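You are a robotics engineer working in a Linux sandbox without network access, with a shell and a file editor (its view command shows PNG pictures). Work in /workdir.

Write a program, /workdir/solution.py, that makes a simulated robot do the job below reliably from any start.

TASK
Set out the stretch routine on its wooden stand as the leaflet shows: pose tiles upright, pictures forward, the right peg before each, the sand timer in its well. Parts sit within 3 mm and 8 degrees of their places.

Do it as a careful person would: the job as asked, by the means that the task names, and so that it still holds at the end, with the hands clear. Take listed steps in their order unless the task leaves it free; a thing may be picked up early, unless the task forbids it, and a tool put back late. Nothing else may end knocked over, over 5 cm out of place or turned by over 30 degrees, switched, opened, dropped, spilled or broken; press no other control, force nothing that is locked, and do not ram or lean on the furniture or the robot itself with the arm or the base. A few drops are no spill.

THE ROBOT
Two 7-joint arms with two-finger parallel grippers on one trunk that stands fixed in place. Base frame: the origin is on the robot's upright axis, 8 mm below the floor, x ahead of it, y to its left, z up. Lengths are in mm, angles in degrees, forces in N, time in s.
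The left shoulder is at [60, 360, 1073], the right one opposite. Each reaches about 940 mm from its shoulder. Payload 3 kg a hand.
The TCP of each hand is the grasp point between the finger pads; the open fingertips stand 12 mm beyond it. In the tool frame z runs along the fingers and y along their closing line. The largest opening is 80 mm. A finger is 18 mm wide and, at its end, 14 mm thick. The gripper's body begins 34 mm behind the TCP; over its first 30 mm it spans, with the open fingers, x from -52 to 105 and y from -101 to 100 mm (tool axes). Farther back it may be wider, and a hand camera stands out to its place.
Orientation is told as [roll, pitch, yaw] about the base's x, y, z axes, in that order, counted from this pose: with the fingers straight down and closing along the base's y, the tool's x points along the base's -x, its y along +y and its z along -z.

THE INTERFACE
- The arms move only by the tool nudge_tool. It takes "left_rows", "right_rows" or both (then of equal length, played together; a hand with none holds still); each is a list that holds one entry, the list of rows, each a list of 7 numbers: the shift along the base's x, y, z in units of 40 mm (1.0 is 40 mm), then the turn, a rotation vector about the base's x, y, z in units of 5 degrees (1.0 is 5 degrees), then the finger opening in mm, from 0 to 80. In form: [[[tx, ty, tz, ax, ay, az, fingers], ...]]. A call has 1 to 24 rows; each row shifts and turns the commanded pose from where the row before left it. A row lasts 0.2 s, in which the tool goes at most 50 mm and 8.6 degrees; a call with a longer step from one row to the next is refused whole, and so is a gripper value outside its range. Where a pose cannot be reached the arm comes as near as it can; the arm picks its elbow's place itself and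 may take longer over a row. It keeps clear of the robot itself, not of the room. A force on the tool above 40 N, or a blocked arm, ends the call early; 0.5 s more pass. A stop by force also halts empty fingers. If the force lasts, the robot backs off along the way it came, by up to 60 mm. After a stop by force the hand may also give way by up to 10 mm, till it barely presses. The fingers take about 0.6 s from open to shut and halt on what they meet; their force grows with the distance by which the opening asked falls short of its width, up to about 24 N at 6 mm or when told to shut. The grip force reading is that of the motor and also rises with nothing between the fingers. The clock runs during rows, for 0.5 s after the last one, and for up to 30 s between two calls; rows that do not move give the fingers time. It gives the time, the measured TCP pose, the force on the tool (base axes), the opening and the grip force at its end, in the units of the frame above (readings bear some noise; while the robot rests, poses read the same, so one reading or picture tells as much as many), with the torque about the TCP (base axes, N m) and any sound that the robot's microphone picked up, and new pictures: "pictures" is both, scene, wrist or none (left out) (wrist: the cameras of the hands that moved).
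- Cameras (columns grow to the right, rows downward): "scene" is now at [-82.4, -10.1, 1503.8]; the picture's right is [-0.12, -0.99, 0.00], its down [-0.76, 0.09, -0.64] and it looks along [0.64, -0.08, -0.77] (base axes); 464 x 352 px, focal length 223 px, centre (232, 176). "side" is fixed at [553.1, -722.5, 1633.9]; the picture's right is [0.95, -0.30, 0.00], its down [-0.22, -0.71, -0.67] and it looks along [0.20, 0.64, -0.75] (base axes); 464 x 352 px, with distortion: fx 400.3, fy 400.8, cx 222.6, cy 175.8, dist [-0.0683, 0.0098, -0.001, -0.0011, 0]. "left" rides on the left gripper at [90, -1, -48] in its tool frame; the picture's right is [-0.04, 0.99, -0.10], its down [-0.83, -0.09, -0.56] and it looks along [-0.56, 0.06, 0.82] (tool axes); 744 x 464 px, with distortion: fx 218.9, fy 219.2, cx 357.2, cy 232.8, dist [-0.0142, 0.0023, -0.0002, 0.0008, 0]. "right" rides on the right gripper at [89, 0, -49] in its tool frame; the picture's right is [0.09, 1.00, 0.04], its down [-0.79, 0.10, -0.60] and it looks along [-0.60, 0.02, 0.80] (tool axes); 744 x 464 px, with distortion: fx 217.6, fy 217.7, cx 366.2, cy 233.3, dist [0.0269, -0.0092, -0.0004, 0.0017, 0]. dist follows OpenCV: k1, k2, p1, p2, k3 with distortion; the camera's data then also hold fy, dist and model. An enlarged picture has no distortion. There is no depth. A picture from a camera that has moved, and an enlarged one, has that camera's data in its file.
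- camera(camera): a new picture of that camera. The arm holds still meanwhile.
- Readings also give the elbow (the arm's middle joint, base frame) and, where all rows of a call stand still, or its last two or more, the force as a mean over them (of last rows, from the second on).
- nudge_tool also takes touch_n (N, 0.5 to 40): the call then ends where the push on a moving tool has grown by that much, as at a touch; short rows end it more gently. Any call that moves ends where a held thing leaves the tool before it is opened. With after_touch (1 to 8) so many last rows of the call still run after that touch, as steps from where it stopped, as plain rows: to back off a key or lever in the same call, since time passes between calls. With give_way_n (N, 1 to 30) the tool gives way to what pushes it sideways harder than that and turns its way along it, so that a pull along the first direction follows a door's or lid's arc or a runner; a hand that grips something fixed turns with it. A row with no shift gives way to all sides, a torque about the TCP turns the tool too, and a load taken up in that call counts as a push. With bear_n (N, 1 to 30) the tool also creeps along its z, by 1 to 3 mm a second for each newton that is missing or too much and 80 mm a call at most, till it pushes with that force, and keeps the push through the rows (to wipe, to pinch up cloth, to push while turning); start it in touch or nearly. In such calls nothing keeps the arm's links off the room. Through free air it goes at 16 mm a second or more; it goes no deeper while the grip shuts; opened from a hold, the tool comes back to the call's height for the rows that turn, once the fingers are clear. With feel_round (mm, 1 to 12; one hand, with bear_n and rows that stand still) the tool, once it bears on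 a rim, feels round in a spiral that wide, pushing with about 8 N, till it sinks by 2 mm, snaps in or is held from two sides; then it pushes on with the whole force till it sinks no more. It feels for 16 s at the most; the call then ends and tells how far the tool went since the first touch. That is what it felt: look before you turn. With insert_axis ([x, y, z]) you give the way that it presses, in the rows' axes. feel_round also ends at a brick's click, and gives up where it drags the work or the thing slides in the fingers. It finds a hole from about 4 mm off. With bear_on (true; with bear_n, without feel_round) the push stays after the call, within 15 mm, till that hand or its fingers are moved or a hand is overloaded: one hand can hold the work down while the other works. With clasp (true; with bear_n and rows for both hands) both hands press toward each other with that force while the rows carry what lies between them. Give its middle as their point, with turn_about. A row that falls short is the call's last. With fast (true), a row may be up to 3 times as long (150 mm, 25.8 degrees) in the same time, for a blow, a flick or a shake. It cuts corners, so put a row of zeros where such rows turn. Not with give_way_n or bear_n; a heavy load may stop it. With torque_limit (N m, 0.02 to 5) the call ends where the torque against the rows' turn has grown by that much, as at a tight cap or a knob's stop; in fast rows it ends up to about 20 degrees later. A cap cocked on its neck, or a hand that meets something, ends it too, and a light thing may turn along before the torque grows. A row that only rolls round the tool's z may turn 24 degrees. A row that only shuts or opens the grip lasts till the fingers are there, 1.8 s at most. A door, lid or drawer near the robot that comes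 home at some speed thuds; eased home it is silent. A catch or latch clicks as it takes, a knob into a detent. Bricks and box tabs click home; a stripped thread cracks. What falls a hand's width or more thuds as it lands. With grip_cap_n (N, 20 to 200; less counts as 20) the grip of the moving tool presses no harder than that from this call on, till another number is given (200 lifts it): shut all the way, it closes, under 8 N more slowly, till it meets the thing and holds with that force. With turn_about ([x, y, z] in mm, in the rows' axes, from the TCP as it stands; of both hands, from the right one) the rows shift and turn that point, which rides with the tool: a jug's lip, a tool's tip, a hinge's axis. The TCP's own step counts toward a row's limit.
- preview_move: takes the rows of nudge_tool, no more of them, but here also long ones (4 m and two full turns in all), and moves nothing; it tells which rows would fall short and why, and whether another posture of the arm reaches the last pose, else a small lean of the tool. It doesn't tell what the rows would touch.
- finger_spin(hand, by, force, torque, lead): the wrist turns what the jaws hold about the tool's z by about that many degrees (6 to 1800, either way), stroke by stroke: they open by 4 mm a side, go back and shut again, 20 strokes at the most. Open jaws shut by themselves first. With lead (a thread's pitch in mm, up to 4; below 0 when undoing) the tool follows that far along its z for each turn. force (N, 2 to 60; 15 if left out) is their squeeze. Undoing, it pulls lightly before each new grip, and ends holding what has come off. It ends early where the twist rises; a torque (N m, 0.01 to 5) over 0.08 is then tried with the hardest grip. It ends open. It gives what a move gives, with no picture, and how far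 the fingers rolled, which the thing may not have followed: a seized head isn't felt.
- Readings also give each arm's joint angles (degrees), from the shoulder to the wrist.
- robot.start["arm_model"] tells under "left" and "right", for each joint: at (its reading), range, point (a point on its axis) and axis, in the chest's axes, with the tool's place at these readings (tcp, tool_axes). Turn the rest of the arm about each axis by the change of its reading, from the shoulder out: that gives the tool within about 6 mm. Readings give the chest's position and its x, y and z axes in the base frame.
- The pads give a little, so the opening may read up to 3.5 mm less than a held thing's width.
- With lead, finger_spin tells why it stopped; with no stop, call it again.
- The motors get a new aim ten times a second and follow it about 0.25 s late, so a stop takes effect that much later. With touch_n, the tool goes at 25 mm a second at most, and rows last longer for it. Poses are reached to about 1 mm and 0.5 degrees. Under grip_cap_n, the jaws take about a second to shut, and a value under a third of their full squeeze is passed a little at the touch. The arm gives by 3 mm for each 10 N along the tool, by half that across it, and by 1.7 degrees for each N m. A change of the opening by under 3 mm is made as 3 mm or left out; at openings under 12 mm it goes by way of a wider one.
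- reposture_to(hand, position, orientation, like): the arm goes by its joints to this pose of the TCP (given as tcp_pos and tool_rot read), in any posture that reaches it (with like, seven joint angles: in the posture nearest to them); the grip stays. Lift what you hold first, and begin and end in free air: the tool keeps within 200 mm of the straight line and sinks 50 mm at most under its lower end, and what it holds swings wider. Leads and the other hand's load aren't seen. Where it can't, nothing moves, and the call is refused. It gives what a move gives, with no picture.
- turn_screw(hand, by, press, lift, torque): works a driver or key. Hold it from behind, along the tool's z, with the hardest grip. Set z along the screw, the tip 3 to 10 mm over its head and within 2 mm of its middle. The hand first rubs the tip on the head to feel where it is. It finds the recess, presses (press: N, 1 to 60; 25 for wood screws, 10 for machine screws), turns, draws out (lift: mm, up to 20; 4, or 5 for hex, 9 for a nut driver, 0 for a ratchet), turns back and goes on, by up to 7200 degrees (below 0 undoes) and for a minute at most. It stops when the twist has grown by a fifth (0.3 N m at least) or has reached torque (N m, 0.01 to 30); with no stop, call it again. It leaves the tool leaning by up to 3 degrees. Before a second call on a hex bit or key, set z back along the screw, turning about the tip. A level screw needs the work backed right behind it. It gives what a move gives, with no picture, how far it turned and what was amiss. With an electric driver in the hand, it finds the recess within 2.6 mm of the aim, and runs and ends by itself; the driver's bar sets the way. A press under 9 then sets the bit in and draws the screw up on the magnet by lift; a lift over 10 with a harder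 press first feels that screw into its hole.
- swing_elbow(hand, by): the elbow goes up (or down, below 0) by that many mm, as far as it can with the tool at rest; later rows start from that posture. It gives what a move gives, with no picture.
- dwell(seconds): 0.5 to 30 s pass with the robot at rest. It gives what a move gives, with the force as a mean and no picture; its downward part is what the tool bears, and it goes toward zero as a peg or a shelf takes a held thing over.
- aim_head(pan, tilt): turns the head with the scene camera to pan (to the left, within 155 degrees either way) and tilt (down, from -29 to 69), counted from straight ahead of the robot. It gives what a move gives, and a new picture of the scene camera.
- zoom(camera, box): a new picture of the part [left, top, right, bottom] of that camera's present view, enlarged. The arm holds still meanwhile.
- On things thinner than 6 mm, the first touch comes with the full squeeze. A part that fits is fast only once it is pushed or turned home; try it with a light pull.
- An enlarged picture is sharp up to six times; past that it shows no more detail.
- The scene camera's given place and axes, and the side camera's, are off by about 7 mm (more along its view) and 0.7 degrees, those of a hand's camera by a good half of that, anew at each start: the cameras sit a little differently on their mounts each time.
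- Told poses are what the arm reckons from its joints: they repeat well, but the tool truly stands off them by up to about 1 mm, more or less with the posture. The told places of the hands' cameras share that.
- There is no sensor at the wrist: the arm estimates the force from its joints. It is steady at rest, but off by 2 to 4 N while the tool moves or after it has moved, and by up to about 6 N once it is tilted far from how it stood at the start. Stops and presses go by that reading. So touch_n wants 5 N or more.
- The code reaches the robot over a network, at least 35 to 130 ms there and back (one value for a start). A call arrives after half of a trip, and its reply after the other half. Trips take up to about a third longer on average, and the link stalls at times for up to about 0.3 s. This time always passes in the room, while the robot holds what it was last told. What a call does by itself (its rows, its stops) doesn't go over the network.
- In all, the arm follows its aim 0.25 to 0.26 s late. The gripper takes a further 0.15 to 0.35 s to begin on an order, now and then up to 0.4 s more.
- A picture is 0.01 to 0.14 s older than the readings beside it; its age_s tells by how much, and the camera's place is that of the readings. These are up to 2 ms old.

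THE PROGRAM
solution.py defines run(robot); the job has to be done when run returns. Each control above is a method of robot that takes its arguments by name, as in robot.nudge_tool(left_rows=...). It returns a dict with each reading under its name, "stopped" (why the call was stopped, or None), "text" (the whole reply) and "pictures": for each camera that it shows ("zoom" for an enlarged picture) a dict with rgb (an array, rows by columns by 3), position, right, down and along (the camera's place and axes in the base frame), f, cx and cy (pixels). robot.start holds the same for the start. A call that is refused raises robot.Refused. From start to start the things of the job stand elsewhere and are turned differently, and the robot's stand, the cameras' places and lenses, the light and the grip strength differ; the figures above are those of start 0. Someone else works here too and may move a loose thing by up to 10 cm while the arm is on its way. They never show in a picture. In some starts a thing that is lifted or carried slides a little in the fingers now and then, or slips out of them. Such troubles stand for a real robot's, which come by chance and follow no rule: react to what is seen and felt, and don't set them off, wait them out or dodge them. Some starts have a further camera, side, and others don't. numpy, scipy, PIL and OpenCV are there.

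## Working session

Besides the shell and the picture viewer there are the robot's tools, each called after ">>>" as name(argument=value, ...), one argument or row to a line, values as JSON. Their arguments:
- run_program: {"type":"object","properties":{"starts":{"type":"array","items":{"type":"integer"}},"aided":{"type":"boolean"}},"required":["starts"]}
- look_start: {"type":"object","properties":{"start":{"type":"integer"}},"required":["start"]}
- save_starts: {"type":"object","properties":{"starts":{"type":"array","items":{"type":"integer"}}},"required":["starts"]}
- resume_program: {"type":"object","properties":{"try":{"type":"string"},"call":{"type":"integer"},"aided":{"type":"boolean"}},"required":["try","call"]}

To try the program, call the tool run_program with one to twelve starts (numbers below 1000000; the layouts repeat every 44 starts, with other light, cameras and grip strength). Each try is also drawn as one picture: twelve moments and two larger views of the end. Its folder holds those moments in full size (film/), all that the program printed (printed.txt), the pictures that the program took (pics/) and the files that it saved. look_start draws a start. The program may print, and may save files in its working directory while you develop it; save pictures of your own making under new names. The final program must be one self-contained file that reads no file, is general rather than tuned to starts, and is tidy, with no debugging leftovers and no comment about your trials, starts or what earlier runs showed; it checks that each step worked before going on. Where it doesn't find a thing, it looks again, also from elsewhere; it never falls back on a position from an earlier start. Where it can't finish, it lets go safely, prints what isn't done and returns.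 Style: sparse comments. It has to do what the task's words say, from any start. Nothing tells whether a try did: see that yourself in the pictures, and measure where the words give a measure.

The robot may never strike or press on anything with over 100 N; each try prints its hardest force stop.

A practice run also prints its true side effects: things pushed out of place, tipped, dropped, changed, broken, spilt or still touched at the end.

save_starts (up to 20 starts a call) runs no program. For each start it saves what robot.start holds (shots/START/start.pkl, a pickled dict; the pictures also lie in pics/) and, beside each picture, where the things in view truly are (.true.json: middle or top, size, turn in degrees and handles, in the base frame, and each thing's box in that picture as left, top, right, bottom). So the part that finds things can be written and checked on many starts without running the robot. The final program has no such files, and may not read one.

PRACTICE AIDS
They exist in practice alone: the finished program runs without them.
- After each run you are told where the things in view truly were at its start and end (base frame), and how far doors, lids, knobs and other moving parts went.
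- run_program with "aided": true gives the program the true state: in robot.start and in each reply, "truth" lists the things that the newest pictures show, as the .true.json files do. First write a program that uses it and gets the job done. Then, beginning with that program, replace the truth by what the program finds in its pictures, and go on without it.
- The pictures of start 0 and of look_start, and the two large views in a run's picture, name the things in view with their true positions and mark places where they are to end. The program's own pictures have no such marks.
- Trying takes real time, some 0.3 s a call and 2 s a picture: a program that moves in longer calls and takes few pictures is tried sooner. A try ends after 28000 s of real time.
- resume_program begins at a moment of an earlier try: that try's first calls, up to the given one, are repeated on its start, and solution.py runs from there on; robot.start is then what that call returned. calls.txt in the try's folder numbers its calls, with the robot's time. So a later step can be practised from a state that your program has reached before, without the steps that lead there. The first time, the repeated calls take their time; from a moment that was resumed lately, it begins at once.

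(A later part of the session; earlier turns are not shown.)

```bash
cd /workdir && cat tmp/o49.txt | tail -30; tail -5 tmp/e49.txt; ps aux | grep t49 | head -3; wc -l src/*.py solution.py
```

```text
014_start59 1 108
015_start1 -5 67
015_start10 1 15
015_start11 1 71
015_start12 -4 20
   101 src/a_base.py
   133 src/b_parts.py
   202 src/c_view.py
    84 src/d_leaflet.py
   179 src/d_see.py
    39 src/dev_tail.py
   154 src/e_scene.py
   165 src/f_arm.py
   276 src/g_plan.py
   519 src/h_job.py
  1852 solution.py
  3704 total
```

```bash
cd /workdir && cat src/a_base.py src/b_parts.py src/c_view.py
```

```text
"""Sets out the stretch routine: pose tiles, breath pegs and sand timer on their stand.

Poses are 4 x 4 matrices in the base frame (mm, degrees). The frames of the stand and the mat
have x away from the robot, y to its left and z = 0 on the mat. A part's frame has its origin
in the middle of its foot and z along it; a tile's picture faces its -x.
"""
import itertools
from collections import Counter
from contextlib import suppress
from dataclasses import dataclass, replace

import cv2
import numpy as np
from scipy.optimize import least_squares, linear_sum_assignment
from scipy.spatial import ConvexHull
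from scipy.spatial.transform import Rotation

UP = np.array([0.0, 0.0, 1.0])
RANDOM = np.random.default_rng(0)


class Trouble(Exception):
    """A step did not work out."""


# ---------------------------------------------------------------- geometry

def pose(position=(0, 0, 0), turn=(0, 0, 0)):
    """One pose or many, from positions and rotation vectors."""
    position, turn = np.broadcast_arrays(np.asarray(position, float), np.asarray(turn, float))
    out = np.zeros(position.shape[:-1] + (4, 4))
    matrices = Rotation.from_rotvec(np.radians(turn).reshape(-1, 3)).as_matrix()
    out[..., :3, :3] = matrices.reshape(position.shape[:-1] + (3, 3))
    out[..., :3, 3] = position
    out[..., 3, 3] = 1
    return out


def level(x, y, z, yaw=0):
    x, y, z, yaw = np.broadcast_arrays(x, y, z, yaw)
    return pose(np.stack([x, y, z], -1), yaw[..., None] * UP)


def inverse(frame):
    return np.linalg.inv(frame)


def apply(frame, points):
    points = np.asarray(points, frame.dtype)
    shift = frame[:, None, :3, 3] if frame.ndim == 3 else frame[:3, 3]
    return points @ np.swapaxes(frame[..., :3, :3], -1, -2) + shift


def shifted(frame, by):
    out = frame.copy()
    out[..., :3, 3] += by
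    return out


def turn_of(frame):
    return Rotation.from_matrix(frame[..., :3, :3]).as_rotvec(degrees=True)


def yaw_of(frame):
    return np.degrees(np.arctan2(frame[..., 1, 0], frame[..., 0, 0]))


def norm(vectors):
    return np.sqrt(np.einsum('...i,...i', vectors, vectors))


def unit(vectors):
    return vectors / np.maximum(norm(vectors), 1e-9)[..., None]


def angle(a, b):
    return np.degrees(np.arccos(np.clip(np.sum(unit(a) * unit(b), -1), -1, 1)))


def grid(*axes):
    return np.stack(np.meshgrid(*axes, indexing='ij'), -1).reshape(-1, len(axes)).astype(float)


def box(x, y, z, frame=np.eye(4)):
    """A box from its spans in a frame, as its middle's pose and its half sizes."""
    spans = np.array([x, y, z], float)
    return frame @ pose(spans.mean(1)), np.ptp(spans, axis=1) / 2


def placed(boxes, frame):
    return [(frame @ middle, half) for middle, half in boxes]


# ---------------------------------------------------------------- the kit's dimensions

COLUMNS = (145, 71, -3, -77)
SLOTS = np.array([(x, y, z) for x, z in ((102, 52), (38, 24)) for y in COLUMNS], float)
HOLES = SLOTS - (32, 0, 0)
WELL = np.array([22.0, -152.0, 24.0])
DIGITS = HOLES + [(-0.1, 18.9, 0), (0.2, 18.7, 0), (0.2, 18.3, 0), (0.05, 18.15, 0),
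                  (0.5, 18.9, 0), (0.0, 19.25, 0), (1.8, 18.6, 0), (0.25, 18.5, 0)]


# ---------------------------------------------------------------- parts and hands as solids

# Ranges of hue, saturation and value, in pictures scaled so that the grey mat is (1, 1, 1).
COLOURS = {
    'pink': ((-36, -9), (0.42, 1), (0.7, 4)), 'orange': ((16, 32), (0.6, 1), (0.7, 4)),
    'yellow': ((37, 53), (0.66, 1), (0.7, 4)), 'green': ((92, 142), (0.33, 1), (0.4, 4)),
    'teal': ((155, 195), (0.35, 1), (0.4, 4)), 'blue': ((205, 238), (0.35, 1), (0.4, 4)),
    'purple': ((254, 308), (0.3, 1), (0.4, 4)), 'grey': ((-180, 180), (0, 0.2), (0.45, 1.15)),
    'red': ((-10, 14), (0.55, 1), (0.6, 4)), 'white': ((-180, 180), (0, 0.15), (1.25, 4)),
    'black': ((-180, 180), (0, 0.35), (0, 0.62)), 'steel': ((-180, 180), (0, 0.4), (0, 4)),
    'sand': ((-40, 8), (0.22, 0.7), (0.5, 4)), 'wood': ((20, 55), (0.17, 0.45), (1.05, 4))}
SIDE_SHADE = np.float32((0.24, 0.3, 0.37))
TILE_COLOURS, PEG_COLOURS = list(COLOURS)[:8], list(COLOURS)[8:11]


def lathe(*profile):
    turns = np.radians(np.arange(0, 360, 20))
    return np.array([(r * np.cos(t), r * np.sin(t), z) for r, z in profile for t in turns])


def edge_points(corners, spacing, least):
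    """Points on a convex solid's edges, each with its two faces' normals and the solid's middle."""
    hull = ConvexHull(corners)
    normals = hull.equations[:, :3]
    for face, neighbours in enumerate(hull.neighbors):
        for other in neighbours:
            if other > face and normals[face] @ normals[other] < 0.999:
                start, end = corners[np.intersect1d(hull.simplices[face], hull.simplices[other])]
                count = max(least, round(norm(end - start) / spacing))
                for share in (np.arange(count) + 0.5) / count:
                    yield start + share * (end - start), normals[face], normals[other], corners.mean(0)


class Kind:
    """A shape, as convex solids from the foot up, with the ways that it can rest on a top."""

    def __init__(self, name, solids, spacing, spins=1, lying=(), steady=()):
        self.name, self.rests, self.steady = name, [pose(), *lying], steady
        self.spins = level(0, 0, 0, np.arange(spins) * 360 / spins)
        self.corners = np.concatenate(solids)
        self.boxes = [box(*zip(solid.min(0), solid.max(0))) for solid in solids]
        self.heart, self.half = self.boxes[-1][0][:3, 3], self.boxes[-1][1]
        edges = [list(edge_points(solid, spacing, 1 if spins > 1 else 4)) for solid in solids]
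        self.edges = np.concatenate(edges).astype(np.float32).transpose(1, 0, 2)
        self.lower = np.arange(self.edges.shape[1])[::-1] >= len(edges[-1])


TILE = Kind('tile', [grid((-4, 4), (-26, 26), (0, 72))], spacing=5,
            lying=[pose((-36, 0, 4), (0, 90, 0)), pose((36, 0, 4), (0, -90, 0)),
                   pose((0, 36, 26), (90, 0, 0)), pose((0, -36, 26), (-90, 0, 0)),
                   pose((0, 0, 72), (180, 0, 0))], steady=range(6))
PEG = Kind('peg', [lathe((3, 0), (4, 1), (4, 14)), lathe((7, 14), (7, 32), (5, 34))],
           spacing=2.5, spins=24, lying=[pose((-24, 0, 7), (0, 90, 0)), pose((0, 0, 34), (180, 0, 0))],
           steady=[1])
TIMER = Kind('sand timer', [lathe((13, 0), (13, 20)), lathe((13, 60), (13, 78), (11, 80))],
             spacing=4, spins=24, lying=[pose((-40, 0, 13), (0, 90, 0))], steady=[0, 1])
SAND = grid((-2, 2), (-2, 2), (24, 27, 30))
STAND = Kind('stand', [grid((-10, 54), (-185, 185), (0, 24)), grid((54, 118), (-185, 185), (0, 52))],
             spacing=20)
RACK = Kind('rack', [grid((-110, 110), (-35, 35), (0, 12))], spacing=8)
STRIP = Kind('strip', [grid((-13, 13), (-164.5, 164.5), (0, 17.5))], spacing=6)
MAT = Kind('mat', [grid((-240, 400), (-700, 700), (-60, -8)), grid((-135, 135), (-300, 300), (-40, 0))],
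           spacing=100)
OPEN_GROUND = (-55, -120, 0), (-45, 120, 20)
# Beside and behind the mat stand other things, which the hands keep away from.
OTHER_THINGS = [box((-10, 400), (315, 700), (0, 73)), box((20, 400), (-700, -310), (0, 62)),
                box((255, 500), (-700, 700), (0, 400))]


@dataclass(eq=False)
class Part:
    kind: Kind
    colour: str
    pose: np.ndarray = None
    figure: np.ndarray = None
    certainty: float = 0
    tint: float = 0

    def __str__(self):
        return f'{self.colour} {self.kind.name}'

    @property
    def boxes(self):
        return [] if self.pose is None else placed(self.kind.boxes, self.pose)


def finger_boxes(opening):
    boxes = []
    for turn in (0, 180):
        pad = level(0, 0, 0, turn) @ pose((0, opening / 2, 0))
        boxes += [box((-9, 9), (0, 14), (-7, 12), pad),
                  box((-10, 10), (-7, 7), (-38, 0), pad @ pose((0, 8, 0), (24, 0, 0)))]
    return boxes


PALM_BOXES = [box((-21, 21), (-104, 104), (-56, -34)), box((-31, 31), (-104, 104), (-100, -56)),
              box((-53, -21), (-22, 22), (-76, -36)), box((-55, 55), (-55, 55), (-230, -100))]
CAMERA_BOXES = [box((76, 116), (-17, 17), (-78, -36)), box((21, 76), (-12, 12), (-90, -52))]


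def hand_boxes(opening):
    return finger_boxes(opening) + PALM_BOXES + CAMERA_BOXES


def gaps(frames, boxes, obstacles, within):
    """For boxes riding on each of the frames, the gaps to obstacles that are less than within.

    Gives the index of each gap's frame, and the gap by the separating axis test.
    """
    fixed = np.float32([middle for middle, _ in obstacles]).reshape(-1, 4, 4)
    fixed_half = np.float32([half for _, half in obstacles]).reshape(-1, 3)
    fixed_extent = np.einsum('oij,oj->oi', abs(fixed[:, :3, :3]), fixed_half)
    indices, widths = [], []
    for middle, half in boxes:
        moving, half = (frames @ middle).astype(np.float32), half.astype(np.float32)
        apart = fixed[:, :3, 3] - moving[:, None, :3, 3]
        extent = abs(moving[:, :3, :3]) @ half + within
        index, other = np.nonzero((abs(apart) < extent[:, None] + fixed_extent).all(-1))
        a, b = (frame[:, :3, :3].transpose(0, 2, 1) for frame in (moving[index], fixed[other]))
        crossed = np.cross(a[:, :, None], b[:, None]).reshape(-1, 9, 3)
        axes = np.concatenate([a, b, unit(crossed + np.float32(1e-5))], 1)
        spans = np.concatenate([a * half[:, None], b * fixed_half[other, :, None]], 1)
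        width = (abs(axes @ apart[index, other, :, None])[..., 0]
                 - abs(axes @ spans.transpose(0, 2, 1)).sum(-1)).max(-1)
        indices.append(index[width < within])
        widths.append(width[width < within])
    return np.concatenate(indices), np.concatenate(widths)


def touching(boxes, obstacles, within):
    return bool(boxes) and len(gaps(pose()[None], boxes, obstacles, within)[0]) > 0

# ---------------------------------------------------------------- pictures

class View:
    """A picture, freed of distortion."""

    def __init__(self, picture, camera):
        axes = np.array([picture['right'], picture['down'], picture['along']]).T
        self.told = pose(picture['position'], turn_of(axes))
        self.camera = camera
        self.focal = np.array([picture['f'], picture.get('fy', picture['f'])], np.float32)
        self.centre = np.array([picture['cx'], picture['cy']], np.float32) - 0.5
        self.rgb = np.asarray(picture['rgb'], np.float32)
        self.size = np.array(self.rgb.shape[1::-1])
        self.border = np.array([2, 2])
        if picture.get('dist') is not None:
            lens = np.eye(3)
            lens[[0, 1], [0, 1]], lens[:2, 2] = self.focal, self.centre
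            maps = cv2.initUndistortRectifyMap(lens, np.array(picture['dist'], float), None, lens,
                                               tuple(self.size.tolist()), cv2.CV_32FC1)
            self.rgb = cv2.remap(self.rgb, *maps, cv2.INTER_CUBIC,
                                 borderMode=cv2.BORDER_REPLICATE).clip(0, 255)
            source = np.stack(maps, -1)
            blank = np.argwhere(((source < 0) | (source > self.size - 1)).any(-1))[:, ::-1] / self.size
            self.border = 2 + self.size * np.minimum(blank, 1 - blank).min(1).max(initial=0)
        self.hand = []

    @property
    def pose(self):
        return self.told @ self.camera.mount

    def project(self, points):
        local = apply(inverse(self.pose).astype(points.dtype), points)
        return local[..., :2] / np.maximum(local[..., 2:], 1) * self.focal + self.centre

    def shows(self, pixels):
        return ((pixels > self.border) & (pixels < self.size - 1 - self.border)).all(-1)

    def mm_per_pixel(self, point):
        return (point - self.pose[:3, 3]) @ self.pose[:3, 2] / self.focal[0]

    def colours(self, pixels):
        return sample(self.rgb, pixels) / self.camera.grey

    def sees(self, points, blockers):
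        """Which of the points lie in the picture with neither the hand nor a blocker before them."""
        eye = self.pose[:3, 3].astype(np.float32)
        rays = (points - eye).astype(np.float32)
        ranges = norm(rays)
        rays /= ranges[:, None]
        seen = self.shows(self.project(points))
        for middle, half in self.hand + blockers:
            toward = (middle[:3, 3] - eye).astype(np.float32)
            grazing = toward @ toward - half @ half
            near = np.nonzero(seen & (rays @ toward > (grazing ** 0.5 if grazing > 0 else -1e9)))[0]
            if len(near):
                slowness = 1 / (middle[:3, :3].T @ rays[near].T + 1e-9)
                at = (toward @ middle[:3, :3])[:, None] * slowness
                spread = half[:, None] * abs(slowness)
                enter, leave = (at - spread).max(0), (at + spread).min(0)
                seen[near] = (enter > leave) | (leave < 0) | (enter > ranges[near] - 2)
        return seen


class Camera:
    """A camera with the correction of its told pose and the colour that the grey mat has in it."""

    def __init__(self, robot, name):
        self.robot, self.name = robot, name
        self.mount = np.eye(4)
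        self.grey = np.ones(3, np.float32)

    def look(self):
        return View(self.robot.camera(camera=self.name)['pictures'][self.name], self)

    def zoom(self, view, points):
        """An enlarged picture of the points; view is what the camera shows at present."""
        pixels = view.project(points).clip(0, view.size)
        half = max(np.ptp(pixels, axis=0) / view.size).clip(1 / 6, 1) * view.size / 2
        middle = ((pixels.min(0) + pixels.max(0)) / 2).clip(half, view.size - half)
        frame = np.r_[middle - half, middle + half].round().astype(int).tolist()
        enlarged = View(self.robot.zoom(camera=self.name, box=frame)['pictures']['zoom'], self)
        enlarged.hand = view.hand
        return enlarged


def sample(image, pixels):
    """Interpolated values of an image at any array of pixels."""
    flat = pixels.reshape(-1, 2).astype(np.float32)
    padded = np.pad(flat, ((0, 1024 - len(flat) % 1024), (0, 0))).reshape(-1, 1024, 2)
    values = cv2.remap(image, padded, None, cv2.INTER_LINEAR, borderMode=cv2.BORDER_REPLICATE)
    values = values.reshape((-1,) + image.shape[2:])[:len(flat)]
    return values.reshape(pixels.shape[:-1] + image.shape[2:])


def closed(image, size):
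    return cv2.morphologyEx(image, cv2.MORPH_CLOSE, np.ones((int(size) | 1,) * 2, np.uint8))


def find_stand(view, middle, spread):
    """The stand's pose from its eight dark slots, searched round (x, y, z, yaw), or None."""
    warm = view.rgb[..., 0] - 0.4 * view.rgb[..., 2]
    warm = cv2.GaussianBlur(np.log(warm.clip(0) + 12), (0, 0), 0.7)
    inner = np.array([(0, -18, 0), (0, -6, 0), (0, 6, 0), (0, 18, 0)])
    outer = np.array([(0, -36, 0), (-11, -6, 0), (11, 6, 0), (0, 34, 0)])
    points = (SLOTS[:, None] + np.stack([inner, outer])[:, None]).reshape(-1, 3)

    def rate(guesses):
        pixels = view.project(apply(level(*guesses.T).astype(np.float32), points))
        values = sample(warm, pixels).reshape(len(guesses), 2, 8, 4)
        contrast = (values[:, 1] - values[:, 0]).clip(-0.3, 0.6) / 0.6
        return (contrast.mean(2) + contrast.min(2)).mean(1) / 2

    step = np.array([6, 12, 25, 3.0])
    counts = np.ceil(np.array(spread) / step)
    guesses = grid(*[np.arange(-n, n + 1) for n in counts]) * step + middle
    for scale in (0.5, 0.25, 0.12, 0):
        scores = np.concatenate([rate(guesses[i:i + 8000]) for i in range(0, len(guesses), 8000)])
        best = guesses[np.argsort(-scores)[:60]]
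        guesses = best.repeat(50, 0) + RANDOM.normal(size=(3000, 4)) * step * scale
        guesses = guesses.clip(np.subtract(middle, spread), np.add(middle, spread))
    return level(*np.median(best, axis=0)) if scores.max() > 0.45 else None


def find_digits(view, stand, blockers, within=8):
    """The pixels of the middles of the digits printed on the stand, by the digits' index."""
    found, step = {}, 0.25
    side = np.arange(-within - 12, within + 12, step)
    patch = grid(side, side, [0]).reshape(len(side), len(side), 3)
    plane = patch + UP
    surroundings = apply(stand, (DIGITS[:, None] + grid((-7, 0, 7), (-5, 0, 5), [0])).reshape(-1, 3))
    for index in np.nonzero(view.sees(surroundings, blockers).reshape(8, -1).all(1))[0]:
        digit = DIGITS[index]
        pixels = view.project(apply(stand, patch + digit))
        grey = sample(view.rgb, pixels)[..., :2].mean(-1)
        dark = grey < 0.72 * closed(cv2.GaussianBlur(grey, (0, 0), 2), 7 / step)
        count, labels, stats, middles = cv2.connectedComponentsWithStats(dark.astype(np.uint8))
        for label in range(1, count):
            width, height = stats[label, 2:4] * step
            if not (7.5 < width < 12.5 and 12 < height < 16.5
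                    and norm(middles[label] * step + side[0]) < within):
                continue
            away = cv2.distanceTransform((labels != label).astype(np.uint8), cv2.DIST_L2, 3) * step
            ink, ring = away < 1.5, (away >= 1.5) & (away < 3)
            wood = plane @ np.linalg.lstsq(plane[ring], grey[ring], rcond=None)[0]
            shade = 1 - grey / np.maximum(wood, 1)
            if abs(shade[ring]).max() < 0.25 and view.shows(pixels[ring]).all():
                middle = np.average(patch[ink], 0, (shade[ink] - 0.05).clip(0))
                found[index] = view.project(apply(stand, middle + digit))
    return found


def digit_errors(view, digits, stand):
    points = apply(stand, DIGITS[list(digits)])
    errors = view.project(points) - np.array(list(digits.values()))
    return errors * view.mm_per_pixel(points)[:, None]


def fit_stand(view, digits, stand, trust):
    """The stand's pose by one view's digits; trust is how far (x, y, z, yaw) may be off."""
    def errors(change):
        return np.r_[digit_errors(view, digits, stand @ level(*change)).ravel() / 0.15,
                     change / trust]
    return stand @ level(*least_squares(errors, np.zeros(4), loss='soft_l1', f_scale=2).x)


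def calibrate(sightings, mounts, stand):
    """Corrects the cameras' mounts, in place, so that all views agree; gives the stand's pose."""
    sightings = [(view, digits) for view, digits in sightings if len(digits) >= 2]

    def errors(values):
        changes = values[4:].reshape(-1, 6)
        for mount, change in zip(mounts, changes):
            mount[:] = pose(change[:3], change[3:])
        out = [values[:4] / 100, (changes / (4, 4, 4, 0.4, 0.4, 0.4)).ravel()]
        for view, digits in sightings:
            off = digit_errors(view, digits, stand @ level(*values[:4]))
            # The arm's own error shifts all digits of a view alike, so their mean counts less.
            out += [(off - off.mean(0)).ravel() / 0.15, off.mean(0) / 0.3]
        return np.concatenate(out)
    values = least_squares(errors, np.zeros(4 + 6 * len(mounts)), loss='soft_l1', f_scale=2).x
    errors(values)
    return stand @ level(*values[:4])


def follow_stand(views, before, blockers):
    """The stand's pose near the one it had, which leads to the most digits in their places."""
    most, best = 0, before
    for stand in before @ pose(grid((0, -30, 30, -60, 60), (0, -35, 35), [0])):
        for within in (25, 8):
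            hiding = placed(blockers, stand @ inverse(before))
            sightings = [(view, find_digits(view, stand, hiding, within)) for view in views]
            stand = calibrate(sightings, [], stand)
        fitting = [index for view, digits in sightings if digits
                   for index, off in zip(digits, digit_errors(view, digits, stand)) if norm(off) < 2]
        note('stand', len(fitting), len(set(fitting)), stand)
        # A fit at another height has taken one row for the other.
        if len(fitting) > most and abs(stand[2, 3] - before[2, 3]) < 10:
            most, best = len(fitting), stand
        if len(set(fitting)) > 6:
            break
    return best
```

```bash
cd /workdir && cat src/d_see.py src/d_leaflet.py src/e_scene.py
```

```text
# ---------------------------------------------------------------- seeing the parts

ON_A_TOP, ANYHOW = (3, 3, 0.01, 0.01, 0.01, 5), (3, 3, 2, 8, 8, 8)


def likeness(samples, colour, tint=0):
    """How well each sample fits a named colour with its hue turned by tint, from 0 to 1."""
    low, high = np.array(COLOURS[colour], np.float32).T
    hsv = cv2.cvtColor(np.pad(samples.reshape(1, -1, 3), ((0, 0), (1, 0), (0, 0))),
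                       cv2.COLOR_RGB2HSV)[0, 1:]
    hsv[:, 0] = (hsv[:, 0] - tint - low[0] + 180) % 360 + low[0] - 180 if low[0] > -180 else 0
    off = (hsv - hsv.clip(low, high)) / np.float32((6, 0.08, 0.17))
    return np.exp(-norm(off) ** 2 / 2).reshape(samples.shape[:-1])


class Outline:
    """The points that a view shows of a part's outline and of its top's rim, for many poses."""

    def __init__(self, part, poses, view, blockers, crease=0.55):
        kind, poses = part.kind, poses.astype(np.float32)
        points, first, second, middles = kind.edges
        eyes = np.einsum('nji,nj->ni', poses[:, :3, :3],
                         view.pose[:3, 3].astype(np.float32) - poses[:, :3, 3])
        # A face ranks 0 if it is turned away, and else the higher the more it looks up.
        # A tile's face mirrors its surroundings at a grazing angle, so that counts as turned away.
        grazing = norm(eyes - kind.heart)[:, None] * (0.17 if kind is TILE else 0)
        ranks = np.array([(eyes @ normals.T > np.sum(normals * points, -1) + grazing)
                          * (2 + poses[:, 2, :3] @ normals.T) for normals in (first, second)])
        index, edge = np.nonzero(abs(ranks[0] - ranks[1]) > crease)
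        sight = eyes[index] - points[edge]
        # The upper solid hides those points of the lower one whose line of sight meets its base.
        rise = (kind.heart[2] - kind.half[2] - points[edge, 2]) / np.maximum(sight[:, 2], 1e-3)
        covered = norm(points[edge, :2] + sight[:, :2] * rise[:, None]) < kind.half[0] + 0.3
        at = np.einsum('nij,nj->ni', poses[index, :3, :3], points[edge]) + poses[index, :3, 3]
        seen = view.sees(at, blockers) & ~(covered & kind.lower[edge])
        self.index, self.points, edge = index[seen], at[seen], edge[seen]
        ranks, turns = ranks[:, self.index, edge], poses[self.index, :3, :3]
        shown, other = np.where((ranks[0] > ranks[1])[:, None], (first[edge], second[edge]),
                                (second[edge], first[edge]))
        outward = unit(np.cross(np.cross(shown, other), sight[seen]))
        self.outward = np.einsum('nij,nj->ni', turns, outward)
        self.pixels = view.project(self.points)
        self.per_mm = view.project(self.points + self.outward) - self.pixels
        inward = np.einsum('nij,nj->ni', turns, (middles - points)[edge])
        self.inner = view.project(self.points + 0.5 * inward)
        self.part, self.steel = part, kind.lower[edge] & (kind is PEG)
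        upward = (ranks.max(0) - 2).clip(0)
        self.weight = (0.4 + 0.8 * upward) * np.where(kind.lower[edge], 0.5, 1)
        self.light = 1 - (1 - upward[:, None]) * SIDE_SHADE

    def likeness(self, samples):
        samples = samples / self.light.reshape((-1,) + (1,) * (samples.ndim - 2) + (3,))
        fit = likeness(samples, self.part.colour, self.part.tint)
        fit[self.steel] = likeness(samples[self.steel], 'steel')
        return fit


def evidence(part, poses, views, blockers, slack=1.5):
    """For each pose, how much of the outline shows as an edge of the part's colour, of how much."""
    hits, counts = np.zeros((2, len(poses)))
    for view in views:
        outline = Outline(part, poses, view, blockers)
        step = outline.per_mm * np.maximum(slack, 1.5 / norm(outline.per_mm))[:, None]
        inside, outside = view.colours(outline.pixels - step), view.colours(outline.pixels + step)
        ratio = np.log((inside + 0.1) / (outside + 0.1))
        contrast = norm(ratio - 0.7 * ratio.mean(1, keepdims=True)) ** 2
        fit = outline.likeness(inside) * (0.5 + 0.5 * outline.likeness(view.colours(outline.inner)))
        fit *= contrast / (contrast + 0.005)
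        hits += np.bincount(outline.index, outline.weight * fit, len(poses))
        counts += np.bincount(outline.index, outline.weight, len(poses))
    return hits, counts


def rating(part, poses, views, blockers, slack=1.5):
    hits, counts = evidence(part, poses, views, blockers, slack)
    return hits / (counts + 10)


def edge_evidence(part, poses, view, blockers):
    """Like evidence, but for edges of any colour, as the hand's shadow changes the colours."""
    outline = Outline(part, poses, view, blockers, crease=0.2)
    blur = max(0.3 / view.mm_per_pixel(apply(poses[0], part.kind.heart)), 0.8)
    smooth = np.log(cv2.GaussianBlur(view.rgb, (0, 0), blur) + 10)
    step = blur * unit(outline.per_mm)

    def change(at, by):
        return norm(sample(smooth, outline.pixels + at + by) - sample(smooth, outline.pixels + at - by)) ** 2
    beside = np.minimum(change(3 * step, step), change(-3 * step, step))
    fit = change(0, step)
    fit /= fit + 6 * change(0, step[:, ::-1] * (1, -1)) + 2 * beside + 0.003
    return np.bincount(outline.index, fit, len(poses)), np.bincount(outline.index, minlength=len(poses))


def refine(part, start, views, blockers, trust, axes=np.eye(4), reach=3):
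    """Fits the outline to the pictures' edges. Trust is how far the part may have shifted along
    and turned about each of the axes."""
    pivot = pose(apply(start, part.kind.heart), turn_of(axes))
    change, current = np.zeros(6), start
    for span in np.geomspace(reach, 0.7, 6):
        normal, pull = np.diag(1 / np.square(trust)), -change / np.square(trust)
        for view in views:
            outline = Outline(part, current[None], view, blockers)
            pixel = 1 / norm(outline.per_mm)[:, None]
            shares = np.linspace(-1, 1, 31)
            offsets = shares * np.maximum(1.5 * span, 2.5 * pixel)
            width = np.maximum(0.8 * pixel, span / 8)
            deep, inside, outside, far = (
                view.colours(outline.pixels[:, None]
                             + outline.per_mm[:, None] * (offsets + by * width)[..., None])
                for by in (-2.5, -1, 1, 2.5))
            edge = norm(inside - outside) / (0.2 + norm(inside).mean(1, keepdims=True))
            sides = (0.1 + outline.likeness(deep)) * (1 - 0.6 * outline.likeness(far))
            best = np.argmax(edge * sides * (1 - 0.8 * shares ** 2), 1)[:, None]
            peak = (edge + 1e-4) ** 2 * np.exp(
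                -((offsets - np.take_along_axis(offsets, best, 1)) / (2.5 * width)) ** 2)
            off = np.sum(peak * offsets, 1) / np.sum(peak, 1)
            strength = np.take_along_axis(edge * sides, best, 1)[:, 0] ** 2
            noise = 0.3 + 0.5 * pixel[:, 0] + span / 4
            weight = strength / (strength + 0.03 ** 2) / (noise ** 2 + 3 * off ** 2)
            outward = outline.outward @ pivot[:3, :3]
            lever = apply(inverse(pivot), outline.points)
            slopes = np.c_[outward, np.radians(np.cross(lever, outward))]
            normal += slopes.T * weight @ slopes
            pull += slopes.T @ (weight * off)
        change += np.linalg.solve(normal, pull)
        current = pivot @ pose(change[:3], change[3:]) @ inverse(pivot) @ start
    return current


def certainty(part, poses, views, blockers):
    """How surely the part is at each of the poses, by both its colour and its edges."""
    hits, counts = np.sum([edge_evidence(part, poses, view, blockers) for view in views], axis=0)
    return np.sqrt(rating(part, poses, views, blockers) * hits / (counts + 10))


def closeness(part, poses, view, blockers):
    """How well a picture from close by fits each of the poses; its edges count most."""
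    hits, counts = edge_evidence(part, poses, view, blockers)
    return hits / (counts + 5) + 0.3 * rating(part, poses, [view], blockers, slack=1)


def leaders(points, scores, crowd, count):
    """The indices of the best points, with no more than a crowd of them close together."""
    chosen = []
    for index in np.argsort(-scores):
        if np.sum(norm(points[chosen] - points[index]) < 15) < crowd:
            chosen.append(index)
        if len(chosen) == count:
            break
    return np.array(chosen)


def search(part, spots, rest, tumbled, views, blockers):
    """The likeliest pose of a part that rests in a given way on one of the spots."""
    heart = apply(rest, part.kind.heart)
    hearts = spots + UP * (heart[2] + tumbled * RANDOM.uniform(0, 25, (len(spots), 1)))
    fits, counts = np.zeros((2, len(spots)))
    for view in views:
        seen = view.sees(hearts, blockers)
        reach = part.kind.half[1] * 0.7 / view.mm_per_pixel(hearts[seen])[:, None, None]
        pixels = view.project(hearts[seen])[:, None] + reach * grid((-0.5, 0.5), (-0.5, 0.5))
        fits[seen] += likeness(view.colours(pixels), part.colour, part.tint).mean(1)
        counts += seen
    chance = (fits / (counts + 0.5)) ** 6 + 1e-12
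    hearts = hearts[RANDOM.choice(len(hearts), 5000, p=chance / chance.sum())]
    turns = pose(turn=tumbled * RANDOM.normal(0, 25, (len(hearts), 3)))
    turns = level(0, 0, 0, RANDOM.uniform(0, 360, len(hearts))) @ turns
    for spread in (3, 2, 1.2, 0.7, 0.4, 0):
        poses = pose(hearts) @ turns @ shifted(rest, -heart)
        scores = (rating(part, poses, views, blockers, slack=spread) if spread > 1.5
                  else certainty(part, poses, views, blockers))
        best = leaders(hearts, scores, 8, 40)
        parents = best.repeat(20)
        noise = spread * RANDOM.normal(size=(2, len(parents), 3))
        hearts = hearts[parents] + noise[0] * (1, 1, tumbled)
        turns = pose(turn=noise[1] * (tumbled, tumbled, 1) * 4) @ turns[parents]
    return poses[best[0]]


# ---------------------------------------------------------------- the leaflet

# Places on the leaflet are counted in columns and rows of its pictures.
CELLS = grid(range(2), range(4))[:, None, ::-1]
PEG_ICON = grid(np.linspace(-0.05, 0.05, 5), np.linspace(0.38, 0.46, 5))
TILE_FACE = grid([-4], np.arange(-23, 24, 2), np.arange(18, 69, 2))
CELL_FACE = (TILE_FACE[:, 1:] - (0, 44)) / (-64, -96.5)


def colour_patches(view, middle):
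    """The middles of the patches that have a tile's colour and the size of a leaflet's picture."""
    samples = cv2.GaussianBlur(view.rgb, (0, 0), 1) / view.camera.grey / (1 - SIDE_SHADE / 3)
    fits = np.array([likeness(samples, colour) for colour in TILE_COLOURS])
    scale = view.mm_per_pixel(middle)
    for index, fit in enumerate(fits):
        mask = closed(((fits.argmax(0) == index) & (fit > 0.4)).astype(np.uint8), 14 / scale)
        mask = 1 - closed(1 - mask, 9 / scale)
        for contour in cv2.findContours(mask, cv2.RETR_LIST, cv2.CHAIN_APPROX_SIMPLE)[0]:
            centre, sides, _ = cv2.minAreaRect(contour)
            if (35 < min(sides) * scale and max(sides) * scale < 110
                    and cv2.contourArea(contour) > 0.5 * np.prod(sides)):
                yield centre


def whiteness(samples):
    """How much whiter each sample of a face is than that face's own colour, from 0 to 1."""
    ground = np.percentile(samples, 35, axis=0)
    return ((samples.min(-1) - ground.min()) / (0.5 * ground.max() + 0.05)).clip(0, 1)


def read_leaflet(view, middle):
    """The tile's colour, its figure and the peg's colour for each of the places, or None."""
    centres = np.float32(sorted(colour_patches(view, middle)))
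    best, routine = 0.4, None
    for four, columns in itertools.product(itertools.combinations(centres, 4),
                                           itertools.combinations(range(4), 2)):
        corners = [corner for pair in (four[:2], four[2:])
                   for corner in sorted(pair, key=lambda centre: centre[1])]
        warp = cv2.getPerspectiveTransform(np.float32(grid(columns, (0, 1))), np.array(corners))
        misses = norm(cv2.perspectiveTransform(CELLS, warp) - centres).min(1)
        if np.sum(misses * view.mm_per_pixel(middle) < 8) < 6:
            continue
        faces, icons = (view.colours(cv2.perspectiveTransform(CELLS + spots, warp))
                        / (1 - SIDE_SHADE / 3) for spots in (CELL_FACE, PEG_ICON))
        tile_fits = np.array([likeness(faces, colour).mean(1) for colour in TILE_COLOURS]).T
        peg_fits = np.array([likeness(icons, colour).mean(1) for colour in PEG_COLOURS]).T
        places, tiles = linear_sum_assignment(-tile_fits)
        score = tile_fits[places, tiles].mean() * peg_fits.max(1).mean()
        if score > best:
            best, routine = score, [(TILE_COLOURS[tile], whiteness(face), PEG_COLOURS[peg])
                                    for tile, face, peg in zip(tiles, faces, peg_fits.argmax(1))]
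    return routine


def figure_vote(part, frame, view, blockers):
    """How much a view speaks for the tile's figure being where this pose has it, or against."""
    points = apply(frame, TILE_FACE)
    seen = view.sees(points, blockers)
    frontal = unit(frame[:3, 3] - view.pose[:3, 3]) @ frame[:3, 0]
    if frontal < 0.15 or seen.mean() < 0.2:
        return 0
    white = whiteness(view.colours(view.project(points[seen])))
    (expected, shared), (_, found) = np.cov(part.figure[seen], white)
    unexplained = found - shared ** 2 / (expected + 1e-3)
    return frontal * seen.mean() * (shared - 0.3 * expected) / (unexplained + 0.02)


def sand_vote(part, frame, view, blockers):
    """The same for the timer's sand."""
    points = apply(frame, SAND)
    seen = view.sees(points, blockers + placed(part.kind.boxes, frame))
    return np.sum(likeness(view.colours(view.project(points[seen])), 'sand') - 0.3) / len(points)


def right_way_round(part, views, blockers):
    """Of the poses that give the same outline, the one that the figure or the sand agrees with."""
    middle, vote = pose(part.kind.corners.mean(0)), figure_vote if part.kind is TILE else sand_vote
    turns = pose(turn=[(0, 0, 0), (180, 0, 0), (0, 0, 180), (0, 180, 0)])
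    poses = part.pose @ middle @ turns @ inverse(middle)
    votes = [sum(vote(part, frame, view, blockers) for view in views) for frame in poses]
    note('round', str(part), np.array(votes))
    return poses[np.argmax(0.03 * poses[:, 2, 2] + (0.12, 0, 0, 0) + votes)]


# ---------------------------------------------------------------- what is where

@dataclass(frozen=True)
class Seat:
    """A place for a part on a fixture: in a socket of some depth, or resting on its top."""
    kind: Kind
    fixture: Part
    rim: tuple
    depth: float = 0
    yaw: float = 0
    rest: int = 0

    @property
    def pose(self):
        return (self.fixture.pose @ level(*self.rim, self.yaw) @ pose(-self.depth * UP)
                @ self.kind.rests[self.rest])

    def misfit(self, frame):
        """How many mm and degrees a part at this pose is off the seat."""
        off = inverse(self.pose) @ frame
        middle = self.kind.corners.mean(0)
        turn = norm(turn_of(off)) if self.kind is TILE else angle(off[:3, 2], UP)
        return np.array([norm(apply(off, middle) - middle), turn])


class Scene:
    def __init__(self, stand):
        self.mat, self.stand = Part(MAT, 'grey', stand), Part(STAND, 'wood', stand)
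        self.racks = [Part(RACK, 'wood', stand @ pose((0, y, 0))) for y in (252, -252)]
        self.strip = Part(STRIP, 'wood', stand @ pose((-105, 0, 0)))
        self.fixtures = [self.mat, self.stand, *self.racks, self.strip]
        self.parts = []
        self.sockets = {
            TILE: [Seat(TILE, self.stand, tuple(rim), 16) for rim in SLOTS]
            + [Seat(TILE, rack, (x, 0, 12), 9) for rack in self.racks for x in (-93, -31, 31, 93)],
            PEG: [Seat(PEG, self.stand, tuple(rim), 14) for rim in HOLES]
            + [Seat(PEG, self.strip, (0, y, 18), 14) for y in range(-147, 148, 42)],
            TIMER: [Seat(TIMER, self.stand, tuple(WELL), 16)]}

    def others(self, without=None):
        return [solid for part in self.parts if part is not without for solid in part.boxes]

    def furniture(self, without=None):
        return [solid for part in self.fixtures if part is not without for solid in part.boxes]

    def solids(self, without=None):
        return self.others(without) + self.furniture(without)

    def keep_outs(self, stray=None):
        """The zones round the other things, except where a stray part has to be fetched."""
        fetched = stray.boxes if stray and not self.socket_of(stray) else []
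        return [zone for zone in placed(OTHER_THINGS, self.mat.pose) if not touching(fetched, [zone], 5)]

    def is_free(self, seat, part):
        return not touching(placed(part.kind.boxes, seat.pose), self.others(part), within=5)

    def socket_of(self, part, within=8):
        return next((seat for seat in self.sockets[part.kind]
                     if part.pose is not None and seat.misfit(part.pose)[0] < within), None)

    def stopovers(self, part, choice=2):
        """The seats where a part can be put down to grip it anew: none, the sockets, or all."""
        kind, seats = part.kind, []
        if choice > 0:
            seats += [replace(seat, yaw=yaw) for seat in self.sockets[kind]
                      for yaw in ((0, 180) if kind is TILE else (0,))]
        if choice > 1:
            tops = [(self.mat, (-51, y, 0)) for y in (-120, -40, 40, 120)]
            tops += [(rack, (x, 0, 12)) for rack in self.racks for x in (-62, 0)]
            tops += [(self.stand, (86, -150, 52))]
            seats += [Seat(kind, fixture, rim, 0, yaw, rest) for fixture, rim in tops
                      for rest in kind.steady for yaw in range(0, 360, 45 if rest in (1, 2) else 90)]
        return [seat for seat in seats if self.is_free(seat, part)]

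    def spots(self):
        """Points all over the tops of the fixtures and of the table round them."""
        spots = apply(self.mat.pose, grid(np.arange(-230, 260, 3), np.arange(-420, 420, 3), [-60]))
        for fixture in self.fixtures:
            for middle, half in fixture.boxes:
                over = (abs(apply(inverse(middle), spots)) < half)[:, :2].all(1)
                spots[over, 2] = spots[over, 2].clip(middle[2, 3] + half[2])
        return spots

    def move(self, fixture, new):
        """Notes a fixture's new pose; the parts in its sockets go along."""
        for part in self.parts:
            if (seat := self.socket_of(part)) and seat.fixture is fixture:
                part.pose = new @ inverse(fixture.pose) @ part.pose
        fixture.pose = new

    def learn_tint(self, views):
        """Measures by how much the hues of all the tiles differ from the usual ones."""
        tiles, tints = [part for part in self.parts if part.kind is TILE], np.arange(-24, 25, 4)
        poses = np.array([seat.pose for seat in self.sockets[TILE]])
        fits = [sum(rating(replace(tile, tint=tint), poses, views, self.furniture()).max()
                    for tile in tiles) for tint in tints]
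        for tile in tiles:
            tile.tint = np.average(tints, weights=np.exp(10 * np.array(fits)))
        note('tint', tiles[0].tint)

    def consider(self, part, guesses, views, least):
        """Takes the part to be at the best of the guesses, if the views bear that out.

        It stays level unless the views clearly show that it leans or stands proud.
        """
        blockers = self.solids(part)
        poses = np.array([refine(part, guess, views, blockers, trust)
                          for trust in (ON_A_TOP, ANYHOW) for guess in guesses])
        scores = certainty(part, poses, views, blockers)
        scores[len(guesses):] -= 0.06
        scores[gaps(poses, part.kind.boxes, self.others(part), within=-4)[0]] = 0
        note('try', str(part), scores)
        if scores.max() > least:
            part.pose, part.certainty = poses[scores.argmax()], scores.max()

    def find_in_sockets(self, views, least):
        guesses, near = [], pose(grid((0, -2, 2), (0, -2, 2), [0]))
        for part in self.missing():
            seats = self.sockets[part.kind]
            poses = np.concatenate([seat.pose @ near for seat in seats])
            ratings = rating(part, poses, views, self.solids()).reshape(len(seats), -1)
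            guesses += [(scores.max(), part, seat, seat.pose @ near[scores.argmax()])
                        for seat, scores in zip(seats, ratings)]
        for score, part, seat, guess in 2 * sorted(guesses, key=lambda guess: -guess[0]):
            if score > 0.35 and part.pose is None and self.is_free(seat, part):
                self.consider(part, [guess], views, least)

    def find(self, views, least):
        """Finds all parts anew: where they were or in a socket, else anywhere."""
        if self.missing() == self.parts:
            self.learn_tint(views)
        for part in self.parts:
            seated, before = self.socket_of(part), part.pose
            part.pose, part.certainty = None, 0
            if before is not None:
                self.consider(part, [before], views, 0.4 if seated else least)
        self.find_in_sockets(views, least - 0.03)
        for tumbled, within in ((False, np.inf), (True, np.inf), (True, 35)):
            for part in self.parts:
                if part.certainty < 0.6 and not self.socket_of(part, within=2.5):
                    spots = self.spots()
                    if part.pose is not None:
                        spots = spots[norm((spots - apply(part.pose, part.kind.heart))[:, :2]) < within]
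                    guesses = [search(part, spots, rest, tumbled, views, self.solids(part))
                               for rest in part.kind.rests[:4]]
                    self.consider(part, guesses, views, max(least, part.certainty + 0.05 * tumbled))
        for part in self.parts:
            if part.pose is not None and part.kind is not PEG:
                part.pose = right_way_round(part, views, self.solids(part))

    def missing(self):
        return [part for part in self.parts if part.pose is None]
```

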